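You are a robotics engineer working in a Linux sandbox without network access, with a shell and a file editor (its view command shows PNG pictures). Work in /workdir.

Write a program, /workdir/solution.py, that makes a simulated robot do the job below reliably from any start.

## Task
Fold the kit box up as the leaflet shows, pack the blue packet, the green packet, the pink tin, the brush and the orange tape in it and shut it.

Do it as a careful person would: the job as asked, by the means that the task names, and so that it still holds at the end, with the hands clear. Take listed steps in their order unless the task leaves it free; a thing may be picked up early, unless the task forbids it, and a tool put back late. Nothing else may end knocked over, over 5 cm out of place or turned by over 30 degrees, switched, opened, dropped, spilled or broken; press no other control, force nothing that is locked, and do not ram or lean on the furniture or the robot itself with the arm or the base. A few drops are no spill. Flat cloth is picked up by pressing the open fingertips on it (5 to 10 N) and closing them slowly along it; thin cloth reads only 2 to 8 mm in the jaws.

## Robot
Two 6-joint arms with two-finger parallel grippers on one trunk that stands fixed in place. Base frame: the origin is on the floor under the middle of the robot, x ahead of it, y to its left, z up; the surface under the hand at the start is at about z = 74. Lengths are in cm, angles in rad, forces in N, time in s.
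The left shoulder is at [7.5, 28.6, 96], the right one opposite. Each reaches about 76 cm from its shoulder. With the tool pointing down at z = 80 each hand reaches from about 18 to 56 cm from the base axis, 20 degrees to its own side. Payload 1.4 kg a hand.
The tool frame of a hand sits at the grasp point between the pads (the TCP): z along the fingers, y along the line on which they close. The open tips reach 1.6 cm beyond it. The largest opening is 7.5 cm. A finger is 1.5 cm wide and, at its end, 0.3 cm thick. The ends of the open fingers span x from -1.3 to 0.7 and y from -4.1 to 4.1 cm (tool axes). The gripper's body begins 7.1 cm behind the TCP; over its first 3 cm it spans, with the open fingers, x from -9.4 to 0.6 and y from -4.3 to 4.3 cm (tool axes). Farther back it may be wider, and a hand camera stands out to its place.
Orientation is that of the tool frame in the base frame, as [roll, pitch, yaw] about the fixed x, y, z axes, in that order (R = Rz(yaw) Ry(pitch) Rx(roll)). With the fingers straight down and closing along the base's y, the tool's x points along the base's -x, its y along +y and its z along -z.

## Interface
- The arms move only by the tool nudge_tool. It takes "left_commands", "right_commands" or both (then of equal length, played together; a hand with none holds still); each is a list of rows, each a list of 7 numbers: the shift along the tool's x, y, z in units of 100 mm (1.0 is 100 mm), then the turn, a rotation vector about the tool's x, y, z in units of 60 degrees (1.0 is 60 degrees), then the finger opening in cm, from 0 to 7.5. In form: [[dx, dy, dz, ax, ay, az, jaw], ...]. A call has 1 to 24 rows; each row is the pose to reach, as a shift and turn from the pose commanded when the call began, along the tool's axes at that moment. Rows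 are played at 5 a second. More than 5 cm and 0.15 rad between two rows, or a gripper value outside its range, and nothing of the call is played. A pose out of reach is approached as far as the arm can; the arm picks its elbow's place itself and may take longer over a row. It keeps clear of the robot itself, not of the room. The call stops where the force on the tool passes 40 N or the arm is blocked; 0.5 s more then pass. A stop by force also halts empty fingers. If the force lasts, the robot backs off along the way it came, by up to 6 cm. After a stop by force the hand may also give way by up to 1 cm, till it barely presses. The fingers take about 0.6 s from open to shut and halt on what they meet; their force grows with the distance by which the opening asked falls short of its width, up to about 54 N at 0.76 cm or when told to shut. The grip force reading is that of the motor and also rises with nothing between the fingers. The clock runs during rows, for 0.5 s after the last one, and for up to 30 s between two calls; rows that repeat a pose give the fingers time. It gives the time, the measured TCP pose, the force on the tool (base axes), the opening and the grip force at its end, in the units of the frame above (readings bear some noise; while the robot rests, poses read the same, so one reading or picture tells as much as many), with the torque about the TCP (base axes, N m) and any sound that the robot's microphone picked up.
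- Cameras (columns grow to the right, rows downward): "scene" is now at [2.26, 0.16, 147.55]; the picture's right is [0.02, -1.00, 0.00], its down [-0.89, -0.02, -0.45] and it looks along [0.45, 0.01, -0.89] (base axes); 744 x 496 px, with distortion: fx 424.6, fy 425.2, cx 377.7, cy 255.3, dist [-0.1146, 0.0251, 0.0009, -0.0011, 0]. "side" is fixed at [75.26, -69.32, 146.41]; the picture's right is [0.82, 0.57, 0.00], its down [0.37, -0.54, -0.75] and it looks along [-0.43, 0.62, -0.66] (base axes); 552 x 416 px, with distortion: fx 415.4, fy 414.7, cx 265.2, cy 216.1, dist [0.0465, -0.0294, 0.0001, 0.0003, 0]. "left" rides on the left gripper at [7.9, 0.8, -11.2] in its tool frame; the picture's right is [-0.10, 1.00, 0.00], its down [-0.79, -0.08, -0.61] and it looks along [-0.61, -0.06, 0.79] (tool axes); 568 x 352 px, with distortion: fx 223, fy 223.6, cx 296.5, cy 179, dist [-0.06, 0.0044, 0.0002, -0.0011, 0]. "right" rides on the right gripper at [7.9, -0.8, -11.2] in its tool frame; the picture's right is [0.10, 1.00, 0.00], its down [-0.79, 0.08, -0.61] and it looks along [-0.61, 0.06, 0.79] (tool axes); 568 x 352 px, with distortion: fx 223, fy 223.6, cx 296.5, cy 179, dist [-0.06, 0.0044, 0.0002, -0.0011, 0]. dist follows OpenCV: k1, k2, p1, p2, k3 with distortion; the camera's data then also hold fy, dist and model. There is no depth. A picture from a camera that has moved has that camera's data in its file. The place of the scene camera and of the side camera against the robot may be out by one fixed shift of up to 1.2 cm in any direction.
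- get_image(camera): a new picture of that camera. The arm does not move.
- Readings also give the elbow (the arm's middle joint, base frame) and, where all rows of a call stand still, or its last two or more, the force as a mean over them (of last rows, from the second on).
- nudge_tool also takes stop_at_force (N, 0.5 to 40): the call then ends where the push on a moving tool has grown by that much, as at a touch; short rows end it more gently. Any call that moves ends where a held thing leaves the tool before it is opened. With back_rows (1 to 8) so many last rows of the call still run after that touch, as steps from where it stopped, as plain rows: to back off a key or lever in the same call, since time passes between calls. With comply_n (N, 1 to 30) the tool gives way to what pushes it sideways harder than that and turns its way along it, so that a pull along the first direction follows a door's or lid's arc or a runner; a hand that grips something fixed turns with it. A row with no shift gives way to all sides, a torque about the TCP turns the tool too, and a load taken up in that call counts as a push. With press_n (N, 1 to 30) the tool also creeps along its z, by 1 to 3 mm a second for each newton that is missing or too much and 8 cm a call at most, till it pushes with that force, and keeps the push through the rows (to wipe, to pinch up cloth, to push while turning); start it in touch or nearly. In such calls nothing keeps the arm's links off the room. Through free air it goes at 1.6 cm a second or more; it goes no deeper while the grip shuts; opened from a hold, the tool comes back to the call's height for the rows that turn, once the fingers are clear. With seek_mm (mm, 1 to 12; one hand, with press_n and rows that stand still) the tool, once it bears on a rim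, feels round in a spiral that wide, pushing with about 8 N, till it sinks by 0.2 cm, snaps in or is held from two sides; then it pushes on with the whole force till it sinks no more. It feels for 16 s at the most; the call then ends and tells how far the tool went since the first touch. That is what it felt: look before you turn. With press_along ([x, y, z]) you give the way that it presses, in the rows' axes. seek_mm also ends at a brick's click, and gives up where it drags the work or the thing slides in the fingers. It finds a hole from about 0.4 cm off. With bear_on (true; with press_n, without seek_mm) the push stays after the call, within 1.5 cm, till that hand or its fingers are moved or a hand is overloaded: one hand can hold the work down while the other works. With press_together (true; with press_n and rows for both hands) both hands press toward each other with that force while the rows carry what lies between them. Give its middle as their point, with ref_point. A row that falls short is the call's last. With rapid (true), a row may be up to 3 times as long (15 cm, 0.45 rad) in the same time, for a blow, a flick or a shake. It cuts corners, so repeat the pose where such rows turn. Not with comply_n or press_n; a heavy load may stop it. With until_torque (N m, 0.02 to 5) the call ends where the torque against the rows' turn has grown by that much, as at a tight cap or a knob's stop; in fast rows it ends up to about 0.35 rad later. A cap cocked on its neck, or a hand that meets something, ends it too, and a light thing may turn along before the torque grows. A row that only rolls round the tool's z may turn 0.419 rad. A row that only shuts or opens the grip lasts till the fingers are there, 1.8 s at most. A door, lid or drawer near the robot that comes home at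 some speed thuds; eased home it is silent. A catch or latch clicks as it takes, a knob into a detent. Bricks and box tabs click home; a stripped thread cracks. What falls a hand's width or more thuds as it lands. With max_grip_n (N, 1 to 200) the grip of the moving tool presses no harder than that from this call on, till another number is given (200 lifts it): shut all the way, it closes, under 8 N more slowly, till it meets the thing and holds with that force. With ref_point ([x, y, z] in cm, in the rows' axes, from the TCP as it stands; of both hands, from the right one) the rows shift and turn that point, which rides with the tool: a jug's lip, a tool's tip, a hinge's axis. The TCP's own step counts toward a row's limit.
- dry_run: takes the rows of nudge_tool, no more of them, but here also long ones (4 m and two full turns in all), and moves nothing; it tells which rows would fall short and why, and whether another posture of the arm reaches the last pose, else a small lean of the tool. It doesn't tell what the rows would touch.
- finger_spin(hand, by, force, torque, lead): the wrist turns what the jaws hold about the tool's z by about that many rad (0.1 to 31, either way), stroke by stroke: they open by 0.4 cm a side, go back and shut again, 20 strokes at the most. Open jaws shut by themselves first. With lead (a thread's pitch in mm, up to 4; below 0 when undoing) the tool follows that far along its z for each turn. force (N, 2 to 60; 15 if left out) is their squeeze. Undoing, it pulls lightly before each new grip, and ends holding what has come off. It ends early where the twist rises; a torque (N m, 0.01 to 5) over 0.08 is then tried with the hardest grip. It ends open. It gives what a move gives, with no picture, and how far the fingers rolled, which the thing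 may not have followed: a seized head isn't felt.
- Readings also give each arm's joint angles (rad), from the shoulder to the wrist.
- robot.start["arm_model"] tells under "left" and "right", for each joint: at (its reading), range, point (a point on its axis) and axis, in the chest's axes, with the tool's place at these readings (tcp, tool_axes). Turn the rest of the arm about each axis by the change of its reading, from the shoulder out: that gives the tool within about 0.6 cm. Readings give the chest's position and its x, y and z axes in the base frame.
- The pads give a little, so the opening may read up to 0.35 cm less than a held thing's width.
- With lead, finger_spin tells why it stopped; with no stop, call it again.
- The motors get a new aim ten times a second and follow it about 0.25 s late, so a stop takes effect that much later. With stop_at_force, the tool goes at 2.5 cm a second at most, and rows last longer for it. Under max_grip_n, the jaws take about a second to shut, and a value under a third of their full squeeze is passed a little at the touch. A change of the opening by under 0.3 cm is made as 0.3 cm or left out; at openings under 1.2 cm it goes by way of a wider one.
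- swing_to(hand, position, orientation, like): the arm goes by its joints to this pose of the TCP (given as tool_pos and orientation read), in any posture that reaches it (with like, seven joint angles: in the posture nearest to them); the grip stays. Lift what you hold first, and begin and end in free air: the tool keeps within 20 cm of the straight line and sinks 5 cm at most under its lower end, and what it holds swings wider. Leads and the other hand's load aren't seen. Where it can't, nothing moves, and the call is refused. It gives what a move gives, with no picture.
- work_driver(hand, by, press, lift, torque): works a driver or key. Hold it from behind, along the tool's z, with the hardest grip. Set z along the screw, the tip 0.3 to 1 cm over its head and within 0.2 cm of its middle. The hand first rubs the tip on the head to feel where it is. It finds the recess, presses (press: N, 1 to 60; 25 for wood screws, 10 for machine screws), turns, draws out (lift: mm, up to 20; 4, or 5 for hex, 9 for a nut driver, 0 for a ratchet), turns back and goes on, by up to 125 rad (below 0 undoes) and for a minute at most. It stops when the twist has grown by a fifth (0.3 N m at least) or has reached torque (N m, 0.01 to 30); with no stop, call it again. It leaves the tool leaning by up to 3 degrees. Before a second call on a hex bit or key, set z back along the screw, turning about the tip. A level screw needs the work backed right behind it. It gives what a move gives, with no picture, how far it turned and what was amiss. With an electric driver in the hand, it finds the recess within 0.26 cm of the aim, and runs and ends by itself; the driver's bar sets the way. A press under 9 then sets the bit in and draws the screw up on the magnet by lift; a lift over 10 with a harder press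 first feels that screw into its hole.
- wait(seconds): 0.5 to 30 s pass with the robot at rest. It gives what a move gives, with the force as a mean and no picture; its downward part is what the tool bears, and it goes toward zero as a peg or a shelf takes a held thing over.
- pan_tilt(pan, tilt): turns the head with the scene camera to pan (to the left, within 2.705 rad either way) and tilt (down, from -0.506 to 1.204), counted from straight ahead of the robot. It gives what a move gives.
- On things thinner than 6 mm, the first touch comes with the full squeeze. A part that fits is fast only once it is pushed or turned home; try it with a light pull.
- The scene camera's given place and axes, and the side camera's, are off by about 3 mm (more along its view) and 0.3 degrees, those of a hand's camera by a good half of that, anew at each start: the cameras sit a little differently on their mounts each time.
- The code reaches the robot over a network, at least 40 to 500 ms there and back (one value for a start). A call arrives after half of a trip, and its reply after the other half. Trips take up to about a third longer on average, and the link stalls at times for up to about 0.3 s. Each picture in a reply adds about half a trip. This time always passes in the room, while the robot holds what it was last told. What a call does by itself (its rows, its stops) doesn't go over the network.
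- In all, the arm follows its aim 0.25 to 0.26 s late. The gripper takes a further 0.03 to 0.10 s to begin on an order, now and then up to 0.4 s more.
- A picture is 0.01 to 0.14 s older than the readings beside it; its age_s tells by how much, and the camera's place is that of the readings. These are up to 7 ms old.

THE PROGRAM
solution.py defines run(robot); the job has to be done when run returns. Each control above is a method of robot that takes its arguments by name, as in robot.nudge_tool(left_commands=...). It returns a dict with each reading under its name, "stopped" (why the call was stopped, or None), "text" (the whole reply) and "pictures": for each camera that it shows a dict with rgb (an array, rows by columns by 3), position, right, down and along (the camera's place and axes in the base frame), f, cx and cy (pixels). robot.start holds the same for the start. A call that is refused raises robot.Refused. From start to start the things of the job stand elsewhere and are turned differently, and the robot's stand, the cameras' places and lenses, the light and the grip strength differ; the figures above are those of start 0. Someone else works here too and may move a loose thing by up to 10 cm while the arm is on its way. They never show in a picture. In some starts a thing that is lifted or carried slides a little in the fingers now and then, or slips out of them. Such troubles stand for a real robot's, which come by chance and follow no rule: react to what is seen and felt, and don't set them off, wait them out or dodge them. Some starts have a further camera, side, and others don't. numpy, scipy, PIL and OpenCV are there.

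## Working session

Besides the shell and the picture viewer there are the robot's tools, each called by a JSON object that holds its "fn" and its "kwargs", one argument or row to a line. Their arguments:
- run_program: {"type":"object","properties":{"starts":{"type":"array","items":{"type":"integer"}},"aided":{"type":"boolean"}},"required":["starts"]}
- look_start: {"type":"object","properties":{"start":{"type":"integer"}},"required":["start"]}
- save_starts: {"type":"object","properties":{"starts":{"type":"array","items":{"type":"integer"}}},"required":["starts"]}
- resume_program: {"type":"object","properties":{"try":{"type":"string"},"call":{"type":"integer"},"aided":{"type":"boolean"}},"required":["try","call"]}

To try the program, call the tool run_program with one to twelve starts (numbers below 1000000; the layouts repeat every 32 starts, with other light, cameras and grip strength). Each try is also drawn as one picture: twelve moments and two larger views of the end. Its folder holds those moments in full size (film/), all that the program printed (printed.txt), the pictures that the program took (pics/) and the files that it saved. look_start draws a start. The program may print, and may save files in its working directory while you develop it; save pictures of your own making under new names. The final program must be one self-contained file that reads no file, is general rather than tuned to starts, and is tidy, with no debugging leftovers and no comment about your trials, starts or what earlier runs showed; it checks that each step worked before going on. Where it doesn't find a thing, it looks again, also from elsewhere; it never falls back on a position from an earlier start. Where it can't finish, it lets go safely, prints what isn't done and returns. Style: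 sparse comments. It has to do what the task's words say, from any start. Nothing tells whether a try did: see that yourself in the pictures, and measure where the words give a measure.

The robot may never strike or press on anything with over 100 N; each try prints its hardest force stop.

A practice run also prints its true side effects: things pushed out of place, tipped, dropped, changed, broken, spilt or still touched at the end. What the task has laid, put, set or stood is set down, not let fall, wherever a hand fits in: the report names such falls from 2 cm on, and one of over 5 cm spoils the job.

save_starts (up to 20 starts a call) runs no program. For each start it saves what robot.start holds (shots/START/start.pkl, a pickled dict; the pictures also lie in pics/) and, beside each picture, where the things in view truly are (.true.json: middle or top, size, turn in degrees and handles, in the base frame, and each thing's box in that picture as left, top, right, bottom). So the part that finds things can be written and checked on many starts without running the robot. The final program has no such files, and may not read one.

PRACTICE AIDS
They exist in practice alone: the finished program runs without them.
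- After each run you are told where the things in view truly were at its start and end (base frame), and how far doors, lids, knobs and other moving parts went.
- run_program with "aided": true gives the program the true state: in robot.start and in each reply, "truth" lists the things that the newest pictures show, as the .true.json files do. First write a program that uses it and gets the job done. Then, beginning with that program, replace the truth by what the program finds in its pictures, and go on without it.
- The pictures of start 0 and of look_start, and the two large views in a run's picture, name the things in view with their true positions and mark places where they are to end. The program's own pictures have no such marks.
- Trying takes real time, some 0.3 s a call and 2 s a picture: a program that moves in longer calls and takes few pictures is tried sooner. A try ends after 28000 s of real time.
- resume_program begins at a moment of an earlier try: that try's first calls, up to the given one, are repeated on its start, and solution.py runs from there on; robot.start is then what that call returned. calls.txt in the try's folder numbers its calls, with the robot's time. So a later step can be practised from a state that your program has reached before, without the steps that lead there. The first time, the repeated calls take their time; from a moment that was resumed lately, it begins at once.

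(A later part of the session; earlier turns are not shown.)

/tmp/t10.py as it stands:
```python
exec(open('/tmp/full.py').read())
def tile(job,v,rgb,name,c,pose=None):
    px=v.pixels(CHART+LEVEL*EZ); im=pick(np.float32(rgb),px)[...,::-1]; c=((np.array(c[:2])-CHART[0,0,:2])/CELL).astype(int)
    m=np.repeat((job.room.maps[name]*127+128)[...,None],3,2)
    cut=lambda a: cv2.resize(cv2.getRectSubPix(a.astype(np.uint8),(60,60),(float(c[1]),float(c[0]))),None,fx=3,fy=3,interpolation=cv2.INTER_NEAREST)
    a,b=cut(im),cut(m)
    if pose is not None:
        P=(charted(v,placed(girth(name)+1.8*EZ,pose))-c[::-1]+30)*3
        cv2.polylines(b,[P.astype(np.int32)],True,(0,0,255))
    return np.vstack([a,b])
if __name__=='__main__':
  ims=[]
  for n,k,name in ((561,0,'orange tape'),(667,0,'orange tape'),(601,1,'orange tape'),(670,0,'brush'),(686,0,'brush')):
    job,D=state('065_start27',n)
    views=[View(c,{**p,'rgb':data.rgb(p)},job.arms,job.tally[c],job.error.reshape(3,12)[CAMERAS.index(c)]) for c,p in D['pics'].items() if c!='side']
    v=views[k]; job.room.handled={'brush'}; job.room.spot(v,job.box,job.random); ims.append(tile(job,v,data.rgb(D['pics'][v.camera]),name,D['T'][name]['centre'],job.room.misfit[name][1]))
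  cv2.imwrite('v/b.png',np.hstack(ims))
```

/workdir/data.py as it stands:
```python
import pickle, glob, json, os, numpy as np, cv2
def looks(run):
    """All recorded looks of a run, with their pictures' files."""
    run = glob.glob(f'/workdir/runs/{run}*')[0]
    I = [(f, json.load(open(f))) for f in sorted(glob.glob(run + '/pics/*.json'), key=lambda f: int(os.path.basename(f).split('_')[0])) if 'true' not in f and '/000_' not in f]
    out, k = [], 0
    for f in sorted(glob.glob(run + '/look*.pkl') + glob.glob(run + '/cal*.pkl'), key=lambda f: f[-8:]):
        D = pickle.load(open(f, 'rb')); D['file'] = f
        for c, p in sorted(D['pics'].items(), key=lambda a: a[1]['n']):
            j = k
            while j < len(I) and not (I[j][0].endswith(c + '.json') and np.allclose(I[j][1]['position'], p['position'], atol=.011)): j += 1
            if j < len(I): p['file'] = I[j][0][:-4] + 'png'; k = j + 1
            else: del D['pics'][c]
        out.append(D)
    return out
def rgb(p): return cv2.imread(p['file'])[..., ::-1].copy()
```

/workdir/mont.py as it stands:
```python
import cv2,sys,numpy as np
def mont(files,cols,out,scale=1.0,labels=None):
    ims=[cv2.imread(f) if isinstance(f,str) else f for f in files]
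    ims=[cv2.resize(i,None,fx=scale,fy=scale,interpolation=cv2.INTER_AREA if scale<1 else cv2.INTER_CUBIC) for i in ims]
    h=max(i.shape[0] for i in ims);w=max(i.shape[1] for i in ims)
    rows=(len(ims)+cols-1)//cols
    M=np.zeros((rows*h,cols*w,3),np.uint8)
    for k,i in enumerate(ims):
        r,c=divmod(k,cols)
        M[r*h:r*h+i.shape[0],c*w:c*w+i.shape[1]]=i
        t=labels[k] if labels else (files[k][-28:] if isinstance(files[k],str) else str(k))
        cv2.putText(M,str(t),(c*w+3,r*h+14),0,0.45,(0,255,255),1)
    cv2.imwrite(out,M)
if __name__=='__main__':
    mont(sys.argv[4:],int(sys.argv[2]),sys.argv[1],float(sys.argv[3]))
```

{"fn": "run_program", "kwargs": {
  "starts": [12,4,10,21,16,30,2,9],
  "aided": true
}}

```text
start 12: the program ran to its end; ended at 1364 s after 736 calls; force stops 2, the hardest at 40 N; side effects: wj kit is still touched; picture: runs/072_start12/film.png
truly, at the start (base frame, cm): kit box middle [40.5, -7.0, 74.1], turned 1.0 degrees; blue packet middle [65.3, -30.3, 74.9], turned -83.0 degrees; kit box inside top [40.5, -6.9, 74.3], turned 1.0 degrees; green packet middle [30.5, -34.2, 74.9], turned -124.0 degrees; pink tin middle [51.6, -34.0, 74.8], turned 94.0 degrees; brush middle [43.1, 39.7, 74.9], turned -75.0 degrees; orange tape middle [44.0, 49.0, 74.9], turned 101.0 degrees; kit box lid flap middle [39.8, 26.7, 74.1], turned to 0.0 degrees (shut 90.0, open 0.0); clamp bar middle [55.0, -74.0, 74.5], turned 0.0 degrees; kit box left lid wing middle [28.3, 16.0, 74.1], turned to 0.0 degrees (shut 90.0, open 0.0); kit box inner wall middle [40.8, -24.5, 74.1], turned to -0.0 degrees (shut 90.0, open 0.0); kit box lid middle [40.0, 15.9, 74.1], turned to 0.0 degrees (shut 90.0, open 0.0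); kit box wall top middle [40.7, -21.6, 74.1], turned to -0.0 degrees (shut 90.0, open 0.0); kit box left front ear middle [28.0, -19.0, 74.1], turned to -0.0 degrees (shut 90.0, open 0.0); kit box front wall middle [40.7, -18.7, 74.1], turned to -0.0 degrees (shut 90.0, open 0.0); kit box right lid wing middle [51.7, 16.5, 74.1], turned to 0.0 degrees (shut 90.0, open 0.0)
truly, at the end (base frame, cm): kit box middle [36.2, -3.7, 74.1], turned 13.0 degrees; blue packet middle [65.3, -30.3, 74.9], turned -83.0 degrees; kit box inside top [36.1, -3.5, 74.3], turned 13.0 degrees; green packet middle [30.5, -34.2, 74.9], turned -124.0 degrees; pink tin middle [51.6, -34.0, 74.8], turned 94.0 degrees; brush middle [44.1, 40.7, 74.9], turned -60.0 degrees; orange tape middle [44.0, 49.0, 74.9], turned 101.0 degrees; kit box back wall middle [33.5, 7.7, 74.2], turned to 0.4 degrees (shut 90.0, open 0.0); kit box inner wall middle [38.6, -14.2, 80.4], turned to 81.4 degrees (shut 90.0, open 0.0); kit box left back ear middle [26.9, 3.3, 76.8], turned to 87.7 degrees (shut 90.0, open 0.0); kit box wall top middle [39.0, -15.8, 78.5], turned to 4.0 degrees (shut 90.0, open 0.0); kit box right back ear middle [41.4, 6.9, 76.9], turned to 85.0 degrees (shut 90.0, open 0.0); kit box front wall middle [38.6, -14.1, 76.2], turned to 52.2 degrees (shut 90.0, open 0.0); kit box left side middle [26.2, -6.0, 76.7], turned to 88.2 degrees (shut 90.0, open 0.0); kit box right front ear middle [45.5, -10.8, 77.0], turned to 85.6 degrees (shut 90.0, open 0.0); kit box left front ear middle [31.1, -14.0, 76.8], turned to 88.6 degrees (shut 90.0, open 0.0)
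truly, parts that move: kit box lid flap turns from 90 (shut) to 0 (open) degrees: 0 at the start, 0 to 0.1 on the way, 0.1 at the end; kit box left lid wing turns from 90 (shut) to 0 (open) degrees: 0 at the start, 0 to 0.5 on the way, 0.3 at the end; kit box inner wall turns from 90 (shut) to 0 (open) degrees: -0 at the start, -0.1 to 138.1 on the way, 81.4 at the end; kit box lid turns from 90 (shut) to 0 (open) degrees: 0 at the start, -0.2 to 7.7 on the way, -0.1 at the end; kit box wall top turns from 90 (shut) to 0 (open) degrees: -0 at the start, -10.2 to 60.4 on the way, 4 at the end; kit box left front ear turns from 90 (shut) to 0 (open) degrees: -0 at the start, -51.4 to 168 on the way, 88.6 at the end; kit box front wall turns from 90 (shut) to 0 (open) degrees: -0 at the start, -0.1 to 90.8 on the way, 52.2 at the end; kit box right lid wing turns from 90 (shut) to 0 (open) degrees: 0 at the start, 0 to 0.5 on the way, 0.4 at the end

start 4: the program ran to its end; ended at 524 s after 295 calls; force stops 1, the hardest at 40 N; side effects: wj kit on the floor; picture: runs/072_start4/film.png
truly, at the start (base frame, cm): kit box middle [47.6, -4.0, 74.1], turned 2.0 degrees; blue packet middle [66.5, -30.0, 74.9], turned -73.0 degrees; kit box inside top [47.6, -3.8, 74.3], turned 2.0 degrees; green packet middle [56.8, -35.4, 74.9], turned 11.0 degrees; pink tin middle [48.4, -46.1, 74.8], turned 81.0 degrees; brush middle [48.3, 37.9, 74.9], turned 5.0 degrees; orange tape middle [63.0, 34.1, 74.9], turned -2.0 degrees; kit box lid flap middle [46.7, 29.7, 74.1], turned to 0.0 degrees (shut 90.0, open 0.0); kit box left lid wing middle [35.3, 18.9, 74.1], turned to 0.0 degrees (shut 90.0, open 0.0); kit box lid middle [47.0, 18.9, 74.1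], turned to 0.0 degrees (shut 90.0, open 0.0); kit box left front ear middle [35.3, -16.1, 74.1], turned to -0.0 degrees (shut 90.0, open 0.0); kit box inner wall middle [48.1, -21.5, 74.1], turned to -0.0 degrees (shut 90.0, open 0.0); kit box right lid wing middle [58.7, 19.6, 74.1], turned to 0.0 degrees (shut 90.0, open 0.0); kit box wall top middle [48.0, -18.6, 74.1], turned to -0.0 degrees (shut 90.0, open 0.0)
truly, at the end (base frame, cm): kit box middle [26.2, -27.4, 0.2], turned -62.0 degrees; blue packet middle [66.5, -30.0, 74.9], turned -73.0 degrees; kit box inside top [26.4, -27.3, 0.3], turned -62.0 degrees; green packet middle [56.8, -35.4, 74.9], turned 11.0 degrees; pink tin middle [48.4, -46.1, 74.8], turned 81.0 degrees; brush middle [48.3, 37.9, 74.9], turned 5.0 degrees; orange tape middle [63.0, 34.1, 74.9], turned -2.0 degrees
truly, parts that move: kit box lid flap turns from 90 (shut) to 0 (open) degrees: 0 at the start, 0 to 0 on the way, 0 at the end; kit box left lid wing turns from 90 (shut) to 0 (open) degrees: 0 at the start, 0 to 0.1 on the way, 0.1 at the end; kit box lid turns from 90 (shut) to 0 (open) degrees: 0 at the start, -0.3 to 0.1 on the way, 0 at the end; kit box left front ear turns from 90 (shut) to 0 (open) degrees: -0 at the start, -6 to 0.1 on the way, -1.2 at the end; kit box inner wall turns from 90 (shut) to 0 (open) degrees: -0 at the start, -0 to -0 on the way, -0 at the end; kit box right lid wing turns from 90 (shut) to 0 (open) degrees: 0 at the start, 0 to 0.2 on the way, 0.2 at the end; kit box wall top turns from 90 (shut) to 0 (open) degrees: -0 at the start, -0.1 to -0 on the way, -0.1 at the end; kit box front wall turns from 90 (shut) to 0 (open) degrees: -0 at the start, -0 to 0.4 on the way, 0.2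 at the end

start 10: the program ran to its end; ended at 1390 s after 730 calls; force stops 2, the hardest at 52 N; side effects: wj kit is still touched; picture: runs/072_start10/film.png
truly, at the start (base frame, cm): kit box middle [33.9, -0.1, 74.1], turned -9.0 degrees; blue packet middle [60.6, -29.5, 74.9], turned -49.0 degrees; kit box inside top [33.9, 0.0, 74.3], turned -9.0 degrees; green packet middle [36.3, -29.5, 74.9], turned 38.0 degrees; pink tin middle [28.3, -23.9, 74.8], turned 86.0 degrees; brush middle [24.5, 41.5, 74.9], turned -112.0 degrees; orange tape middle [44.3, 43.9, 74.9], turned 87.0 degrees; kit box back wall middle [35.7, 11.4, 74.1], turned to -0.0 degrees (shut 90.0, open 0.0); kit box left back ear middle [23.1, 13.3, 74.1], turned to 0.0 degrees (shut 90.0, open 0.0); kit box lid middle [37.4, 22.5, 74.1], turned to 0.0 degrees (shut 90.0, open 0.0); kit box left lid wing middle [25.9, 24.6, 74.1], turned to 0.0 degrees (shut 90.0, open 0.0); kit box left side middle [21.3, 1.8, 74.1], turned to 0.0 degrees (shut 90.0, open 0.0); kit box right back ear middle [48.2, 9.4, 74.1], turned to 0.0 degrees (shut 90.0, open 0.0); kit box left front ear middle [19.6, -9.8, 74.1], turned to -0.0 degrees (shut 90.0, open 0.0); kit box front wall middle [32.1, -11.7, 74.1], turned to -0.0 degrees (shut 90.0, open 0.0); kit box wall top middle [31.7, -14.6, 74.1], turned to -0.0 degrees (shut 90.0, open 0.0)
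truly, at the end (base frame, cm): kit box middle [37.6, -3.6, 74.1], turned 11.0 degrees; blue packet middle [60.6, -29.5, 74.9], turned -49.0 degrees; kit box inside top [37.6, -3.4, 74.3], turned 11.0 degrees; green packet middle [36.3, -29.5, 74.9], turned 38.0 degrees; pink tin middle [27.9, -25.5, 74.8], turned 75.0 degrees; brush middle [24.5, 41.5, 74.9], turned -112.0 degrees; orange tape middle [44.3, 43.9, 74.9], turned 87.0 degrees; kit box back wall middle [35.3, 7.9, 74.2], turned to 0.2 degrees (shut 90.0, open 0.0); kit box inner wall middle [39.8, -14.4, 80.5], turned to 80.7 degrees (shut 90.0, open 0.0); kit box left back ear middle [28.6, 3.8, 76.8], turned to 86.7 degrees (shut 90.0, open 0.0); kit box wall top middle [40.0, -15.9, 78.5], turned to 0.5 degrees (shut 90.0, open 0.0); kit box right back ear middle [43.2, 6.9, 76.9], turned to 81.7 degrees (shut 90.0, open 0.0); kit box front wall middle [39.7, -14.1, 76.2], turned to 52.0 degrees (shut 90.0, open 0.0); kit box left side middle [27.5, -5.6, 76.7], turned to 87.1 degrees (shut 90.0, open 0.0); kit box left front ear middle [32.1, -13.7, 76.8], turned to 88.9 degrees (shut 90.0, open 0.0); kit box right front ear middle [46.7, -11.0, 76.9], turned to 85.5 degrees (shut 90.0, open 0.0)
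truly, parts that move: kit box back wall turns from 90 (shut) to 0 (open) degrees: -0 at the start, -3.2 to 8 on the way, 0.2 at the end; kit box left back ear turns from 90 (shut) to 0 (open) degrees: 0 at the start, -59.5 to 163.4 on the way, 86.7 at the end; kit box lid turns from 90 (shut) to 0 (open) degrees: 0 at the start, -0.2 to 6.4 on the way, -0.1 at the end; kit box left lid wing turns from 90 (shut) to 0 (open) degrees: 0 at the start, 0 to 0.4 on the way, 0.4 at the end; kit box left side turns from 90 (shut) to 0 (open) degrees: 0 at the start, 0 to 156.6 on the way, 87.1 at the end; kit box right back ear turns from 90 (shut) to 0 (open) degrees: 0 at the start, -62.4 to 155.6 on the way, 81.7 at the end; kit box left front ear turns from 90 (shut) to 0 (open) degrees: -0 at the start, -59.5 to 167.1 on the way, 88.9 at the end; kit box front wall turns from 90 (shut) to 0 (open) degrees: -0 at the start, -0.3 to 90.7 on the way, 52 at the end

start 21: the program ran to its end; ended at 1330 s after 718 calls; force stops 4, the hardest at 40 N; side effects: none; picture: runs/072_start21/film.png
truly, at the start (base frame, cm): kit box middle [39.3, 18.6, 74.1], turned 6.0 degrees; blue packet middle [32.4, -18.5, 74.9], turned 136.0 degrees; kit box inside top [39.2, 18.8, 74.3], turned 6.0 degrees; green packet middle [59.5, -16.2, 74.9], turned -135.0 degrees; pink tin middle [64.9, -0.4, 74.8], turned 26.0 degrees; brush middle [25.1, 59.6, 74.9], turned -101.0 degrees; orange tape middle [35.6, 64.0, 74.9], turned -97.0 degrees; kit box left lid wing middle [25.2, 40.5, 74.1], turned to 0.0 degrees (shut 90.0, open 0.0); kit box lid flap middle [35.7, 52.1, 74.1], turned to 0.0 degrees (shut 90.0, open 0.0); kit box lid middle [36.9, 41.4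, 74.1], turned to 0.0 degrees (shut 90.0, open 0.0); clamp bar middle [50.0, -54.0, 74.5], turned 0.0 degrees; kit box left back ear middle [25.4, 28.9, 74.1], turned to 0.0 degrees (shut 90.0, open 0.0); kit box back wall middle [38.0, 30.3, 74.1], turned to -0.0 degrees (shut 90.0, open 0.0); kit box right lid wing middle [48.5, 43.0, 74.1], turned to 0.0 degrees (shut 90.0, open 0.0); purple swatch middle [41.0, -71.0, 74.4], turned -90.0 degrees; kit box left side middle [26.6, 17.3, 74.1], turned to 0.0 degrees (shut 90.0, open 0.0)
truly, at the end (base frame, cm): kit box middle [35.3, 8.8, 74.1], turned 27.0 degrees; blue packet middle [31.9, -18.8, 74.9], turned 144.0 degrees; kit box inside top [35.3, 9.0, 74.3], turned 27.0 degrees; green packet middle [59.5, -16.2, 74.9], turned -135.0 degrees; pink tin middle [64.9, -0.4, 74.8], turned 26.0 degrees; brush middle [25.1, 59.6, 74.9], turned -101.0 degrees; orange tape middle [35.6, 64.0, 74.9], turned -97.0 degrees; kit box lid flap middle [20.3, 39.0, 74.2], turned to 0.1 degrees (shut 90.0, open 0.0); kit box lid middle [25.1, 29.3, 74.2], turned to -0.0 degrees (shut 90.0, open 0.0); kit box right lid wing middle [35.4, 34.9, 74.2], turned to 0.2 degrees (shut 90.0, open 0.0); kit box left lid wing middle [14.5, 24.4, 74.2], turned to 0.2 degrees (shut 90.0, open 0.0); kit box right back ear middle [37.9, 20.6, 76.9], turned to 78.5 degrees (shut 90.0, open 0.0); kit box back wall middle [30.1, 19.3, 74.2], turned to 0.0 degrees (shut 90.0, open 0.0); kit box left back ear middle [24.5, 13.4, 77.1], turned to 87.2 degrees (shut 90.0, open 0.0); clamp bar middle [50.0, -54.0, 74.5], turned 0.0 degrees; kit box right side middle [44.6, 13.4, 76.7], turned to 85.5 degrees (shut 90.0, open 0.0)
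truly, parts that move: kit box left lid wing turns from 90 (shut) to 0 (open) degrees: 0 at the start, 0 to 0.3 on the way, 0.2 at the end; kit box lid flap turns from 90 (shut) to 0 (open) degrees: 0 at the start, 0 to 0.2 on the way, 0.1 at the end; kit box lid turns from 90 (shut) to 0 (open) degrees: 0 at the start, -0.2 to 6.5 on the way, -0 at the end; kit box left back ear turns from 90 (shut) to 0 (open) degrees: 0 at the start, -17 to 167.2 on the way, 87.2 at the end; kit box back wall turns from 90 (shut) to 0 (open) degrees: -0 at the start, -2.4 to 11.7 on the way, 0 at the end; kit box right lid wing turns from 90 (shut) to 0 (open) degrees: 0 at the start, 0 to 0.3 on the way, 0.2 at the end; kit box left side turns from 90 (shut) to 0 (open) degrees: 0 at the start, 0 to 145.4 on the way, 82.5 at the end; kit box right back ear turns from 90 (shut) to 0 (open) degrees: 0 at the start, -46.3 to 146.7 on the way, 78.5 at the end

start 16: the program ran to its end; ended at 1414 s after 735 calls; force stops 4, the hardest at 40 N; side effects: wj kit is still touched; picture: runs/072_start16/film.png
truly, at the start (base frame, cm): kit box middle [50.7, -9.8, 74.1], turned 23.0 degrees; blue packet middle [42.8, -36.9, 74.9], turned -142.0 degrees; kit box inside top [50.6, -9.6, 74.3], turned 23.0 degrees; green packet middle [78.0, -31.6, 74.9], turned 78.0 degrees; pink tin middle [52.1, -37.9, 74.8], turned 66.0 degrees; brush middle [57.2, 32.4, 74.9], turned 28.0 degrees; orange tape middle [46.0, 47.1, 74.9], turned 151.0 degrees; kit box left side middle [39.0, -14.7, 74.1], turned to 0.0 degrees (shut 90.0, open 0.0); kit box left front ear middle [43.6, -25.6, 74.1], turned to -0.0 degrees (shut 90.0, open 0.0); kit box left back ear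 middle [34.4, -4.0, 74.1], turned to 0.0 degrees (shut 90.0, open 0.0); kit box front wall middle [55.3, -20.6, 74.1], turned to -0.0 degrees (shut 90.0, open 0.0); kit box wall top middle [56.4, -23.2, 74.1], turned to -0.0 degrees (shut 90.0, open 0.0); kit box back wall middle [46.1, 1.0, 74.1], turned to -0.0 degrees (shut 90.0, open 0.0); kit box inner wall middle [57.5, -25.8, 74.1], turned to -0.0 degrees (shut 90.0, open 0.0); kit box lid flap middle [37.5, 21.2, 74.1], turned to 0.0 degrees (shut 90.0, open 0.0); kit box left lid wing middle [30.8, 7.1, 74.1], turned to 0.0 degrees (shut 90.0, open 0.0)
truly, at the end (base frame, cm): kit box middle [42.9, 1.6, 74.1], turned 11.0 degrees; blue packet middle [42.8, -36.9, 74.9], turned -142.0 degrees; kit box inside top [42.9, 1.7, 74.3], turned 11.0 degrees; green packet middle [78.0, -31.6, 74.9], turned 78.0 degrees; pink tin middle [52.1, -37.9, 74.8], turned 66.0 degrees; brush middle [60.4, 31.9, 74.9], turned 46.0 degrees; orange tape middle [46.0, 47.1, 74.9], turned 151.0 degrees; kit box back wall middle [40.7, 13.1, 74.2], turned to 0.3 degrees (shut 90.0, open 0.0); kit box inner wall middle [44.7, -8.3, 79.7], turned to 78.8 degrees (shut 90.0, open 0.0); kit box left back ear middle [33.6, 8.9, 77.2], turned to 87.9 degrees (shut 90.0, open 0.0); kit box wall top middle [45.1, -10.6, 78.5], turned to 29.8 degrees (shut 90.0, open 0.0); kit box right back ear middle [48.6, 12.2, 76.9], turned to 78.6 degrees (shut 90.0, open 0.0); kit box front wall middle [44.9, -9.0, 76.2], turned to 52.3 degrees (shut 90.0, open 0.0); kit box left side middle [32.5, -0.4, 76.7], turned to 79.8 degrees (shut 90.0, open 0.0); kit box left front ear middle [36.9, -8.6, 77.2], turned to 87.3 degrees (shut 90.0, open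 0.0); kit box right front ear middle [51.9, -6.0, 76.9], turned to 84.0 degrees (shut 90.0, open 0.0)
truly, parts that move: kit box left side turns from 90 (shut) to 0 (open) degrees: 0 at the start, 0 to 144.7 on the way, 79.8 at the end; kit box left front ear turns from 90 (shut) to 0 (open) degrees: -0 at the start, -14.4 to 168 on the way, 87.3 at the end; kit box left back ear turns from 90 (shut) to 0 (open) degrees: 0 at the start, -14.5 to 168.1 on the way, 87.9 at the end; kit box front wall turns from 90 (shut) to 0 (open) degrees: -0 at the start, -0.1 to 92.4 on the way, 52.3 at the end; kit box wall top turns from 90 (shut) to 0 (open) degrees: -0 at the start, -19.6 to 59.8 on the way, 29.8 at the end; kit box back wall turns from 90 (shut) to 0 (open) degrees: -0 at the start, -1.5 to 5.4 on the way, 0.3 at the end; kit box inner wall turns from 90 (shut) to 0 (open) degrees: -0 at the start, -0.1 to 135.8 on the way, 78.8 at the end; kit box lid flap turns from 90 (shut) to 0 (open) degrees: 0 at the start, 0 to 0 on the way, 0 at the end

start 30: the program ran to its end; ended at 1338 s after 748 calls; force stops 4, the hardest at 42 N; side effects: wj kit lid is still touched; picture: runs/072_start30/film.png
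truly, at the start (base frame, cm): kit box middle [46.6, 8.4, 74.1], turned -176.0 degrees; blue packet middle [37.9, -36.4, 74.9], turned 12.0 degrees; kit box inside top [46.7, 8.2, 74.3], turned -176.0 degrees; green packet middle [51.3, -35.0, 74.9], turned 3.0 degrees; pink tin middle [61.1, -31.7, 74.8], turned 164.0 degrees; brush middle [50.4, 57.9, 74.9], turned 32.0 degrees; orange tape middle [36.7, 47.9, 74.9], turned 126.0 degrees; clamp bar middle [60.0, -64.0, 74.5], turned 0.0 degrees; kit box lid flap middle [48.7, -25.3, 74.1], turned to 0.0 degrees (shut 90.0, open 0.0); kit box inner wall middle [45.6, 25.8, 74.1], turned to -0.0 degrees (shut 90.0, open 0.0); purple swatch middle [51.0, -81.0, 74.4], turned -90.0 degrees; kit box wall top middle [45.7, 22.9, 74.1], turned to -0.0 degrees (shut 90.0, open 0.0); kit box right front ear middle [33.2, 19.3, 74.1], turned to -0.0 degrees (shut 90.0, open 0.0); kit box right lid wing middle [36.4, -15.6, 74.1], turned to 0.0 degrees (shut 90.0, open 0.0); kit box front wall middle [45.9, 20.1, 74.1], turned to -0.0 degrees (shut 90.0, open 0.0); kit box lid middle [48.1, -14.5, 74.1], turned to 0.0 degrees (shut 90.0, open 0.0)
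truly, at the end (base frame, cm): kit box middle [35.2, 4.6, 74.2], turned 170.0 degrees; blue packet middle [37.9, -36.4, 74.9], turned 12.0 degrees; kit box inside top [35.2, 4.4, 74.3], turned 170.0 degrees; green packet middle [51.3, -35.0, 74.9], turned 3.0 degrees; pink tin middle [61.1, -31.7, 74.8], turned 164.0 degrees; brush middle [50.4, 57.9, 74.9], turned 32.0 degrees; orange tape middle [36.7, 47.9, 74.9], turned 126.0 degrees; kit box lid middle [31.4, -18.0, 74.1], turned to 0.1 degrees (shut 90.0, open 0.0); kit box inner wall middle [36.9, 15.2, 80.4], turned to 80.9 degrees (shut 90.0, open 0.0); kit box back wall middle [33.2, -7.0, 74.1], turned to -0.1 degrees (shut 90.0, open 0.0); kit box wall top middle [37.2, 16.9, 78.5], turned to 7.2 degrees (shut 90.0, open 0.0); kit box front wall middle [37.0, 15.2, 76.2], turned to 51.9 degrees (shut 90.0, open 0.0); kit box right back ear middle [26.2, -3.0, 77.0], turned to 87.4 degrees (shut 90.0, open 0.0); kit box left front ear middle [44.1, 12.4, 77.0], turned to 83.2 degrees (shut 90.0, open 0.0); kit box right front ear middle [29.2, 14.7, 77.0], turned to 86.5 degrees (shut 90.0, open 0.0); kit box left back ear middle [41.1, -5.5, 77.0], turned to 86.5 degrees (shut 90.0, open 0.0)
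truly, parts that move: kit box lid flap turns from 90 (shut) to 0 (open) degrees: 0 at the start, 0 to 0.1 on the way, 0.1 at the end; kit box inner wall turns from 90 (shut) to 0 (open) degrees: -0 at the start, -0.4 to 136.3 on the way, 80.9 at the end; kit box wall top turns from 90 (shut) to 0 (open) degrees: -0 at the start, -24.3 to 60.7 on the way, 7.2 at the end; kit box right front ear turns from 90 (shut) to 0 (open) degrees: -0 at the start, -46.2 to 165.3 on the way, 86.5 at the end; kit box right lid wing turns from 90 (shut) to 0 (open) degrees: 0 at the start, 0 to 0.1 on the way, 0 at the end; kit box front wall turns from 90 (shut) to 0 (open) degrees: -0 at the start, -0.2 to 91 on the way, 51.9 at the end; kit box lid turns from 90 (shut) to 0 (open) degrees: 0 at the start, -0.3 to 9 on the way, 0.1 at the end; kit box right side turns from 90 (shut) to 0 (open) degrees: 0 at the start, 0 to 152.8 on the way, 81.4 at the end

start 2: the program ran to its end; ended at 1424 s after 715 calls; force stops 3, the hardest at 40 N; side effects: none; picture: runs/072_start2/film.png
truly, at the start (base frame, cm): kit box middle [47.6, -2.0, 74.1], turned -12.0 degrees; blue packet middle [62.6, -43.4, 74.9], turned -2.0 degrees; kit box inside top [47.6, -1.8, 74.3], turned -12.0 degrees; green packet middle [55.2, -33.0, 74.9], turned -62.0 degrees; pink tin middle [64.6, -27.5, 74.8], turned 5.0 degrees; brush middle [47.6, 49.9, 74.9], turned 17.0 degrees; orange tape middle [41.3, 35.8, 74.9], turned 69.0 degrees; kit box left back ear middle [37.6, 12.1, 74.1], turned to 0.0 degrees (shut 90.0, open 0.0); kit box left side middle [35.2, 0.7, 74.1], turned to 0.0 degrees (shut 90.0, open 0.0); kit box left lid wing middle [41.0, 23.2, 74.1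], turned to 0.0 degrees (shut 90.0, open 0.0); kit box left front ear middle [32.7, -10.8, 74.1], turned to -0.0 degrees (shut 90.0, open 0.0); kit box back wall middle [50.1, 9.5, 74.1], turned to -0.0 degrees (shut 90.0, open 0.0); kit box lid middle [52.4, 20.5, 74.1], turned to 0.0 degrees (shut 90.0, open 0.0); kit box front wall middle [45.1, -13.4, 74.1], turned to -0.0 degrees (shut 90.0, open 0.0); kit box wall top middle [44.5, -16.3, 74.1], turned to -0.0 degrees (shut 90.0, open 0.0); kit box inner wall middle [43.9, -19.0, 74.1], turned to -0.0 degrees (shut 90.0, open 0.0)
truly, at the end (base frame, cm): kit box middle [45.2, 5.0, 74.1], turned -26.0 degrees; blue packet middle [62.6, -43.4, 74.9], turned -2.0 degrees; kit box inside top [45.2, 5.2, 74.3], turned -26.0 degrees; green packet middle [55.2, -33.0, 74.9], turned -62.0 degrees; pink tin middle [64.6, -27.5, 74.8], turned 5.0 degrees; brush middle [47.6, 49.9, 74.9], turned 17.0 degrees; orange tape middle [35.3, 43.5, 74.9], turned 18.0 degrees; kit box left lid wing middle [44.9, 31.1, 74.2], turned to 0.1 degrees (shut 90.0, open 0.0); kit box left back ear middle [42.4, 16.3, 76.9], turned to 88.0 degrees (shut 90.0, open 0.0); kit box left side middle [35.9, 9.6, 76.7], turned to 86.3 degrees (shut 90.0, open 0.0); kit box lid middle [55.2, 25.6, 74.1], turned to -0.0 degrees (shut 90.0, open 0.0); kit box wall top middle [39.7, -6.1, 78.5], turned to 29.5 degrees (shut 90.0, open 0.0); kit box back wall middle [50.3, 15.6, 74.2], turned to 0.0 degrees (shut 90.0, open 0.0); kit box lid flap middle [60.0, 35.3, 74.2], turned to 0.0 degrees (shut 90.0, open 0.0)
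truly, parts that move: kit box left back ear turns from 90 (shut) to 0 (open) degrees: 0 at the start, -50.7 to 168.5 on the way, 88 at the end; kit box left side turns from 90 (shut) to 0 (open) degrees: 0 at the start, 0 to 154.1 on the way, 86.3 at the end; kit box left lid wing turns from 90 (shut) to 0 (open) degrees: 0 at the start, 0 to 0.2 on the way, 0.1 at the end; kit box left front ear turns from 90 (shut) to 0 (open) degrees: -0 at the start, -50.7 to 161 on the way, 85.7 at the end; kit box back wall turns from 90 (shut) to 0 (open) degrees: -0 at the start, -0.9 to 3.4 on the way, 0 at the end; kit box lid turns from 90 (shut) to 0 (open) degrees: 0 at the start, -0.2 to 6.7 on the way, -0 at the end; kit box front wall turns from 90 (shut) to 0 (open) degrees: -0 at the start, -1.1 to 90.8 on the way, 51.8 at the end; kit box wall top turns from 90 (shut) to 0 (open) degrees: -0 at the start, -11.6 to 59.8 on the way, 29.5 at the end

start 9: the program ran to its end; ended at 1173 s after 638 calls; force stops 2, the hardest at 40 N; side effects: wj kit lid is still touched; picture: runs/072_start9/film.png
truly, at the start (base frame, cm): kit box middle [45.4, 5.5, 74.1], turned 38.0 degrees; blue packet middle [32.1, -30.2, 74.9], turned 56.0 degrees; kit box inside top [45.3, 5.7, 74.3], turned 38.0 degrees; green packet middle [46.7, -33.5, 74.9], turned -21.0 degrees; pink tin middle [57.4, -23.6, 74.8], turned 35.0 degrees; brush middle [63.5, 46.6, 74.9], turned 135.0 degrees; orange tape middle [35.7, 57.0, 74.9], turned 71.0 degrees; kit box lid flap middle [24.7, 32.1, 74.1], turned to 0.0 degrees (shut 90.0, open 0.0); kit box right lid wing middle [40.4, 31.1, 74.1], turned to 0.0 degrees (shut 90.0, open 0.0); kit box lid middle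 [31.3, 23.6, 74.1], turned to -0.0 degrees (shut 90.0, open 0.0); kit box left lid wing middle [21.9, 16.7, 74.1], turned to 0.0 degrees (shut 90.0, open 0.0); kit box right back ear middle [48.3, 22.5, 74.1], turned to 0.0 degrees (shut 90.0, open 0.0); kit box back wall middle [38.2, 14.8, 74.1], turned to -0.0 degrees (shut 90.0, open 0.0); kit box left front ear middle [42.5, -11.5, 74.1], turned to 0.0 degrees (shut 90.0, open 0.0)
truly, at the end (base frame, cm): kit box middle [40.1, -3.8, 74.2], turned 20.0 degrees; blue packet middle [32.1, -30.2, 74.9], turned 56.0 degrees; kit box inside top [40.1, -3.6, 74.3], turned 20.0 degrees; green packet middle [46.7, -33.5, 74.9], turned -21.0 degrees; pink tin middle [57.4, -23.6, 74.8], turned 35.0 degrees; brush middle [63.5, 46.6, 74.9], turned 135.0 degrees; orange tape middle [35.7, 57.0, 74.9], turned 71.0 degrees; kit box inner wall middle [43.8, -13.9, 80.4], turned to 82.0 degrees (shut 90.0, open 0.0); kit box lid middle [32.3, 17.8, 74.1], turned to 0.1 degrees (shut 90.0, open 0.0); kit box left lid wing middle [21.2, 14.1, 74.2], turned to 0.5 degrees (shut 90.0, open 0.0); kit box back wall middle [36.1, 7.3, 74.1], turned to -0.1 degrees (shut 90.0, open 0.0); kit box wall top middle [44.4, -15.5, 78.5], turned to 3.9 degrees (shut 90.0, open 0.0); kit box left back ear middle [30.0, 2.1, 76.9], turned to 87.5 degrees (shut 90.0, open 0.0); kit box front wall middle [43.8, -13.8, 76.2], turned to 52.2 degrees (shut 90.0, open 0.0); kit box left front ear middle [36.2, -14.7, 76.9], turned to 88.2 degrees (shut 90.0, open 0.0); kit box right front ear middle [50.0, -9.7, 76.7], turned to 87.8 degrees (shut 90.0, open 0.0)
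truly, parts that move: kit box lid flap turns from 90 (shut) to 0 (open) degrees: 0 at the start, 0 to 0 on the way, 0 at the end; kit box right lid wing turns from 90 (shut) to 0 (open) degrees: 0 at the start, 0 to 0.3 on the way, 0.3 at the end; kit box lid turns from 90 (shut) to 0 (open) degrees: -0 at the start, -0.2 to 6.6 on the way, 0.1 at the end; kit box left lid wing turns from 90 (shut) to 0 (open) degrees: 0 at the start, 0 to 0.5 on the way, 0.5 at the end; kit box right back ear turns from 90 (shut) to 0 (open) degrees: 0 at the start, -77.9 to 150.5 on the way, 79.3 at the end; kit box back wall turns from 90 (shut) to 0 (open) degrees: -0 at the start, -0.8 to 9.7 on the way, -0.1 at the end; kit box left front ear turns from 90 (shut) to 0 (open) degrees: 0 at the start, -53.1 to 166.9 on the way, 88.2 at the end; kit box left back ear turns from 90 (shut) to 0 (open) degrees: 0 at the start, -53 to 166.8 on the way, 87.5 at the end
```

```bash
cd /workdir; for s in 12 10 16 30 2 9 21; do echo == $s; sed -n '/checkpoint flat/,$p' runs/072_start$s/log.txt | grep -v " ear \| slide \|stroke r\|stroke l\|^  *File\|^    [a-z~^]" | sed 's/|[^|]*\] *\(\[[^]]*\]\)\?//' | cut -c1-130 | head -12; done
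```

```text
== 12
checkpoint flat call 210
224 393s pinch r m0.8 inner [42.] [ 6.  17.8  4.8  0. ] top 6/0 inn 7/9 fe- -25/-24
236 410s pinch r m0.8 inner [42.] [ 5.8 10.5  4.  10.1] top 16/0 inn 19/23
checkpoint ears call 386
403 759s raise r m3.1 fro 44/45 inn 26/26 fe+ 86/90
414 778s tuck r m5.1 0.31 [-0.3 -8.7  1.7] 0.83 46.7 fro 43/91 top 15/56 inn 28/179
439 821s tucked r m5.1 False False fro 49/52 top 51/33 inn 106/105 fe+ 85/86
447 837s tuck r m6.3 0.0 [-0.2 -7.3  3.9] 4.45 50.7 fro 49/85 top 47/-8 inn 106/113 fe+ 84/113
448 840s rock r m6.3 3.13 bac 0/6
449 842s rock r m6.3 2.88 fro 49/88
450 845s rock r m6.3 2.54 top 47/-6
451 847s rock r m6.3 2.21 fro 49/91 bac 0/3 fe+ 84/110 fe- 87/94
== 10
checkpoint flat call 223
238 427s pinch r m0.8 inner [42.] [5.7 9.5 4.8 0. ] top 7/-0 inn 8/10 s+ 83/84 fe- -37/-37
250 445s pinch r m0.8 inner [42.] [ 5.8  8.2  4.  10.9] top 15/-0 inn 18/22
checkpoint ears call 361
rolling the front wall over: the panel is not between the fingers
384 736s review None inn 12/17
399 764s raise r m2.0 fro 45/46 inn 24/25 fe- 90/90
410 784s tuck r m1.9 0.64 [-0.6 -8.8  1.4] 0.82 50.9 fro 43/91 top 15/56 inn 29/179 fe+ 85/90
435 832s tucked r m1.9 False False fro 46/52 top 63/33 inn 140/104
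443 850s tuck r m1.5 0.0 [ 0.1 -7.4  3.6] 4.28 59.9 fro 48/85 top 50/-12 inn 107/112 fe+ 85/113
444 853s rock r m1.5 3.6 bac 0/6 fe+ 85/109
445 855s rock r m1.5 3.4 
== 16
checkpoint flat call 234
248 457s pinch r m1.3 inner [42.] [ 5.8 14.5  4.9  3. ] top 11/0 inn 13/14
checkpoint ears call 385
402 771s raise r m2.4 fro 44/44 inn 19/18
413 790s tuck r m5.1 0.2 [-0.1 -8.5  4.7] 1.32 59.5 fro 43/90 top 13/13 inn 21/136 fe+ 84/90
    414 stopped in row 10 (right hand): the held thing left the tool; the commanded pose is now the measured one
rolling the front wall over: the right arm stopped in row 10 (right hand): the held thing left the tool; the commanded pose is now
425 812s review None fro 34/48 top 69/10 inn 92/78 fe+ 84/83 fe- 87/82
437 838s tuck r m4.8 0.0 [-0.2 -7.2  4.2] 3.77 58.7 fro 41/91 top 63/-12 inn 83/108 fe+ 85/95 s- 79/92 fe- 86/119
438 841s rock r m4.8 3.37 inn 83/111 bac 0/4 fe+ 85/90 fe- 86/114
439 844s rock r m4.8 3.22 
440 846s rock r m4.8 3.05 inn 83/114 fe- 86/110
== 30
checkpoint flat call 210
224 382s pinch l m1.3 inner [42.] [ 5.9 14.4  4.8  0. ] top 7/0 inn 7/8 be- -37/-37
236 398s pinch l m1.3 inner [42.] [ 5.9 20.3  4.1 10.7] top 14/-0 inn 15/21
checkpoint ears call 376
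394 714s raise l m3.1 fro 44/45 inn 23/25
403 730s tuck l m5.1 -0.33 [ 0.3 -8.   3.2] 2.51 47.1 fro 42/90 top 16/18 inn 27/134 fe+ 87/90 fe- 82/90
404 733s rock l m5.1 1.18 top 16/39 inn 27/164
405 736s rock l m5.1 0.83 top 16/53 inn 27/177
430 779s tucked l m5.1 False False fro 47/52 top 52/33 inn 108/105 fe+ 87/86 fe- 82/83
439 795s tuck l m6.3 -0.2 [ 0.2 -7.3  4.1] 4.17 59.8 fro 45/86 top 52/-16 inn 108/109 fe+ 87/119 fe- 83/89
440 798s rock l m6.3 3.58 bac 0/8 fe+ 87/117
441 801s rock l m6.3 3.48 
== 2
checkpoint flat call 156
170 297s pinch r m1.1 inner [37.] [ 5.8 16.   5.   4.4] top 8/0 inn 10/11
182 314s pinch r m1.1 inner [37.] [ 5.8 15.6  4.  15.4] top 17/0 inn 22/23
    279 left hand out of reach, approached as far as the arm can: row 4 (row 4: the arm would meet the robot's body; short by 1.0 
folding the front ear-: the left arm fell short
290 553s review None 
checkpoint ears call 306
324 629s raise r m-0.3 fro 41/39 inn 29/32 s+ 80~84 fe- 86/89
334 654s tuck r m5.1 -0.27 [-0.1 -7.8  4.3] 2.55 53.2 fro 39/90 top 16/10 inn 33/123 fe+ 79/90
335 658s rock r m5.1 1.5 top 16/22 inn 33/145
336 660s rock r m5.1 1.09 top 16/34 inn 33/160
361 702s tucked r m5.1 False False fro 50/52 top 47/33 inn 108/107 fe+ 79/83 fe- 86/86
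== 9
checkpoint flat call 129
143 238s pinch r m1.3 inner [42.] [ 5.8 10.2  4.8  3.3] top 10/0 inn 12/14
155 255s pinch r m1.3 inner [42.] [ 5.6  9.5  3.9 12.3] top 20/0 inn 23/27
checkpoint ears call 311
328 605s raise r m3.1 fro 44/45 s- 87/86
338 622s tuck r m2.2 1.19 [-0.4 -8.7  1.3] 1.37 29.5 fro 42/91 top 18/46 inn 32/172 fe+ 82/90
339 625s rock r m2.2 0.81 top 18/57 inn 32/179
364 671s tucked r m2.2 False False fro 48/52 top 54/33 inn 108/105 fe+ 82/86
372 687s tuck r m3.7 0.0 [-0.1 -7.5  4. ] 4.37 59.7 fro 49/85 top 51/-13 inn 107/112 fe+ 82/89 fe- 87/115
373 690s rock r m3.7 3.64 top 51/-18 bac 0/8
374 692s rock r m3.7 3.47 fe- 87/112
375 695s rock r m3.7 3.39 
== 21
checkpoint flat call 186
200 338s pinch r m1.3 inner [42.] [ 5.8 11.2  4.8  4.1] top 14/-0 inn 16/16 s- 85/82
checkpoint ears call 355
372 687s raise r m2.5 fro 45/45 inn 20/20 s+ 83~86
381 705s tuck r m2.1 -0.53 [-0.3 -8.4  3.7] 1.81 41.1 fro 44/90 top 12/25 inn 20/144 fe+ 79/90
382 707s rock r m2.1 1.15 top 12/39 inn 20/164
407 749s tucked r m2.1 False False fro 47/52 top 58/33 inn 108/106 fe+ 80/84
416 766s tuck r m2.3 -0.25 [-0.1 -7.4  4.5] 4.03 56.0 fro 47/85 top 58/-17 inn 107/109 fe+ 81/89 fe- 87/122
417 769s rock r m2.3 3.29 bac 0/10 fe- 87/119
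418 771s rock r m2.3 3.15 
419 774s rock r m2.3 3.0 
420 776s rock r m2.3 2.81 top 58/-13 fe- 87/116
```

```bash
cd /workdir; cut -c1-170 runs/072_start4/log.txt | head -40
```

```text
42 58s cal None [ 35.  105.  -56.2  59.2] [80.4  1.1 -6.9] {'blue ': 0.9, 'green': 0.5, 'pink ': 0.8, 'orang': 1.0, 'brush': 0.9} | [48. -4.  1.] [ 0.6 -0.2 -1.1]  
checkpoint cal call 43
53 78s slide l m3.3 [48.2 -4.2  0. ] [50.2 -4.2  0. ] | [50. -4.  1.] [ 0.7 -0.2 -1. ]  
    60 stopped in row 3 (right hand): the force on the tool passed its limit at 40 N (the readings are from after the stop); the commanded pose is now the measured one
folding the side-: the right arm stopped in row 3 (right hand): the force on the tool passed its limit at 40 N (the readings are from after the stop); the commanded pose 
67 106s review None | [50. -4.  1.] [ 0.7 -0.2 -0.2]  
79 125s pinch r m0.3 side- [32.] [ 5.6 22.6  4.2 21.2] | [50. -4.  1.] [ 0.7 -0.2 -0.9]  s- 14/15
91 141s pinch r m0.4 side- [32.] [ 5.2 19.   3.2 25.2] | [50. -4.  2.] [ 0.6 -0.2 -0.9]  s- 30/30
102 160s roll r m0.0 side- [130.] 0.2 | [50. -3.  3.] [ 0.7 -0.2 -0.2]  s- 67/68
113 184s slide r m5.7 [50.2 -3.4  0. ] [42.2 -0.4  0.5] | [42. -1. 26.] [ 0.7 -0.  -0.1]  
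126 210s pinch l m1.4 side+ [42.] [ 4.7 11.1  3.7  0.2] | [42. -1. 26.] [ 0.9 -0.3 -1.2]  
    133 stopped in row 13 (left hand): the arm was blocked (hand on something outside); the commanded pose is now the measured one
folding the side+: the left arm stopped in row 13 (left hand): the arm was blocked (hand on something outside); the commanded pose is now the measured one
140 235s review None | [41. -1. 26.] [ 0.4 -0.3 -1.5]  s+ 8/0 s- 74/67
152 257s pinch l m0.9 side+ [42.] [ 4.9 10.   2.6  0. ] | [40. -1. 26.] [ 0.6 -0.4 -1.5] sh0.80 s+ 13/4
164 275s pinch l m1.3 side+ [42.] [4.5 3.3 2.5 0.1] | [40. -2. 25.] [ 0.5 -0.3 -0.7] sh0.78 
    170 heard: thud
folding the side+: the panel is not between the fingers
   not seen 176 0.04
   not seen 179 0.03
   not seen 183 0.06
183 307s review None | [40. -2. 25.] [14.1 25.8 87. ] sh0.06 s+ 3~4
   not seen 187 0.07
folding the side+: the box is not seen where it should be
   not seen 192 0.06
   not seen 195 0.05
   not seen 199 0.07
199 338s review None | [40. -2. 25.] [14.1 25.8 87. ] sh0.07 
   not seen 203 0.02
folding the side+: the box is not seen where it should be
   not seen 208 0.03
   not seen 211 0.07
   not seen 215 0.12
215 369s review None | [40. -2. 25.] [14.1 25.8 87. ] sh0.12 
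   not seen 219 0.04
folding the side+: the box is not seen where it should be
   not seen 224 0.05
   not seen 227 0.02
   not seen 231 0.00
231 399s review None | [40. -2. 25.] [14.1 25.8 87. ] sh0.00 
```

```bash
cd /workdir; cat /tmp/t4.py | head -30; sed -n 1,30p /tmp/ev.py | cut -c1-200; ls -la /tmp/*.pkl ck | head -60 | cut -c30- | tr '\n' ';' | cut -c1-900
```

```text
exec(open('/tmp/t10.py').read().split("if __name__")[0])
S={n:[] for n in ITEMS}; ims=[]; F0={n:[] for n in ITEMS}
for s in range(32):
    st=cam.start(s); T=cam.truth(s); job=Eyes(Fake(st)); b=T['kit box']
    v=View('scene',st['pictures']['scene'],job.arms,job.tally['scene'],job.error[:12])
    job.box=Box(vec(*b['centre'][:2],b['yaw']*DEG)); job.locate([v],1.5); e=job.box.pose[:2]-b['centre'][:2]
    ok=job.room.survey(v,job.random); r=job.room
    if not ok: print(s,'no survey'); continue
    F=r.spot(v,job.box,job.random)
    for n in ITEMS:
        m,p=r.misfit[n]
        if n not in T: 
            if n in F: print(s,n,'ghost',m,p)
            continue
        d=norm(p[:2]-T[n]['centre'][:2]-e); a=wrap(p[2]/DEG-T[n]['yaw'],180)*(ITEMS[n][0]!=ITEMS[n][1])
        hid=pick(v.robot.astype(np.float32),v.pixels(vec(*T[n]['centre'])+np.c_[np.array(grid((-2,2),(-2,2))).T,[0]*4])).max()>0
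        if n in F: S[n].append((d,abs(a),*m))
        if d>3: F0[n].append(min(m))
        if (n in F and (d>.8 or abs(a)>6)) or (n not in F and not hid): print(s,n,n in F,hid,m,'%.1f %d'%(d,a)); ims.append(tile(job,v,st['pictures']['scene']['rgb'],n,T[n]['centre'],p))
for n in S: print(n,len(S[n]),np.mean(S[n],0),np.min(S[n],0)[2:],'false max',max(F0[n],default=0))
if ims: cv2.imwrite('v/a.png',np.hstack(ims[:8]))
import sys,time,pickle; sys.path.insert(0,'/workdir')
src=''.join(open('/workdir/src/'+f+'.py').read() for f in 'a_base b_reach c_arm d_box d_view d_room e_rig f_eyes'.split())
open('/tmp/built.py','w').write(src); sys.path.insert(0,'/tmp')
from built import *
import data, cam
from mont import mont
np.set_printoptions(precision=2,suppress=True,linewidth=220)
class Fake:
    def __init__(s,start): s.start=start
def load(job,D,cams=None):
    for h in HANDS: job.arms[h].__dict__.update(D['arms'][h]); job.arms[h].offset=job.error.reshape(3,12)[CAMERAS.index(h)][:6].copy()
    return [View(c,{**p,'rgb':data.rgb(p)},job.arms,job.tally[c],job.error.reshape(3,12)[CAMERAS.index(c)]) for c,p in D['pics'].items() if c!='side' and (cams is None or c in cams)]
def draw(job,view,rgb,scale=1.5,mask=True):
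    im=rgb[...,::-1].copy()
    if mask: im[view.maps[...,3]<.5]=im[view.maps[...,3]<.5]*.6+np.array([60,0,0])
    im=cv2.resize(im,None,fx=scale,fy=scale,interpolation=cv2.INTER_CUBIC)
    o=Outline(view,job.box.pose,job.box.angles()); off,cl=o.offsets(2)
    for p,w,c,f in zip(view.pixels(o.point[0]),o.weight[0],cl,o.free[0]):
        if w>0 and abs(p).max()<2000: cv2.circle(im,(int((p[0]+.5)*scale),int((p[1]+.5)*scale)),1,((0,255,0) if f else (255,255,0)) if c>.3 else (0,0,255) if c<-.3 else (160,160,160),-1)
    return im
TRUE = {'front': 'front wall', 'top': 'wall top', 'inner': 'inner wall', 'back': 'back wall', 'lid': 'lid', 'flap': 'lid flap'}
for _t, _w in (('+', 'right'), ('-', 'left')):
    TRUE.update({'side' + _t: _w + ' side', 'front ear' + _t: _w + ' front ear', 'back ear' + _t: _w + ' back ear', 'wing' + _t: _w + ' lid wing'})
_L={}
def look(run,n):
    if run not in _L: _L[run]={int(D['file'][-8:-4]):D for D in data.looks(run)}
    return _L[run][n] if n else _L[run]
def setup(D,s=27):
    job=Eyes(Fake(cam.start(s))); job.box=Box(D['prior'][0]); job.box.angle=dict(D['prior'][1]); job.doubt={n:np.hypot(d,1.5*(d>FIXED)) for n,d in D['doubt'].items()}
    job.error,job.spread=D['error'],D['spread']; job.room.__dict__.update(D['room'])
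03 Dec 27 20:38 /tmp/cal27.pkl;50 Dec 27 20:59 /tmp/rec.pkl;;;;4096 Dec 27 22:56 .;4096 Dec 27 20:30 ..;3871 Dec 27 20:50 063_start27_cal.pkl;3880 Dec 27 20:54 063_start27_sides.pkl;5518 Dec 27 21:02 065_start12_cal.pkl;4048 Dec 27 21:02 065_start27_cal.pkl;4240 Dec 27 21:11 065_start27_ears.pkl;4431 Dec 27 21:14 065_start27_flaps.pkl;8784 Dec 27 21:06 065_start27_flat.pkl;3077 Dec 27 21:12 065_start27_front.pkl;0431 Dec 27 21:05 065_start27_sides.pkl;8427 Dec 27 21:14 065_start27_wings.pkl;5307 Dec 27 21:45 068_start10_cal.pkl;5525 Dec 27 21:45 068_start12_cal.pkl;4399 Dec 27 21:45 068_start16_cal.pkl;5323 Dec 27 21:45 068_start21_cal.pkl;4056 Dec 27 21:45 068_start30_cal.pkl;3888 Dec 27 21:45 068_start4_cal.pkl;5541 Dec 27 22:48 072_start10_cal.pkl;8796 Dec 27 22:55 072_start10_ears.pkl;0667 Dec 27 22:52 072_start10_flat.pkl;5867 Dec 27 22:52 072_start10_sides.pkl;5797 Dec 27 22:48 072
```

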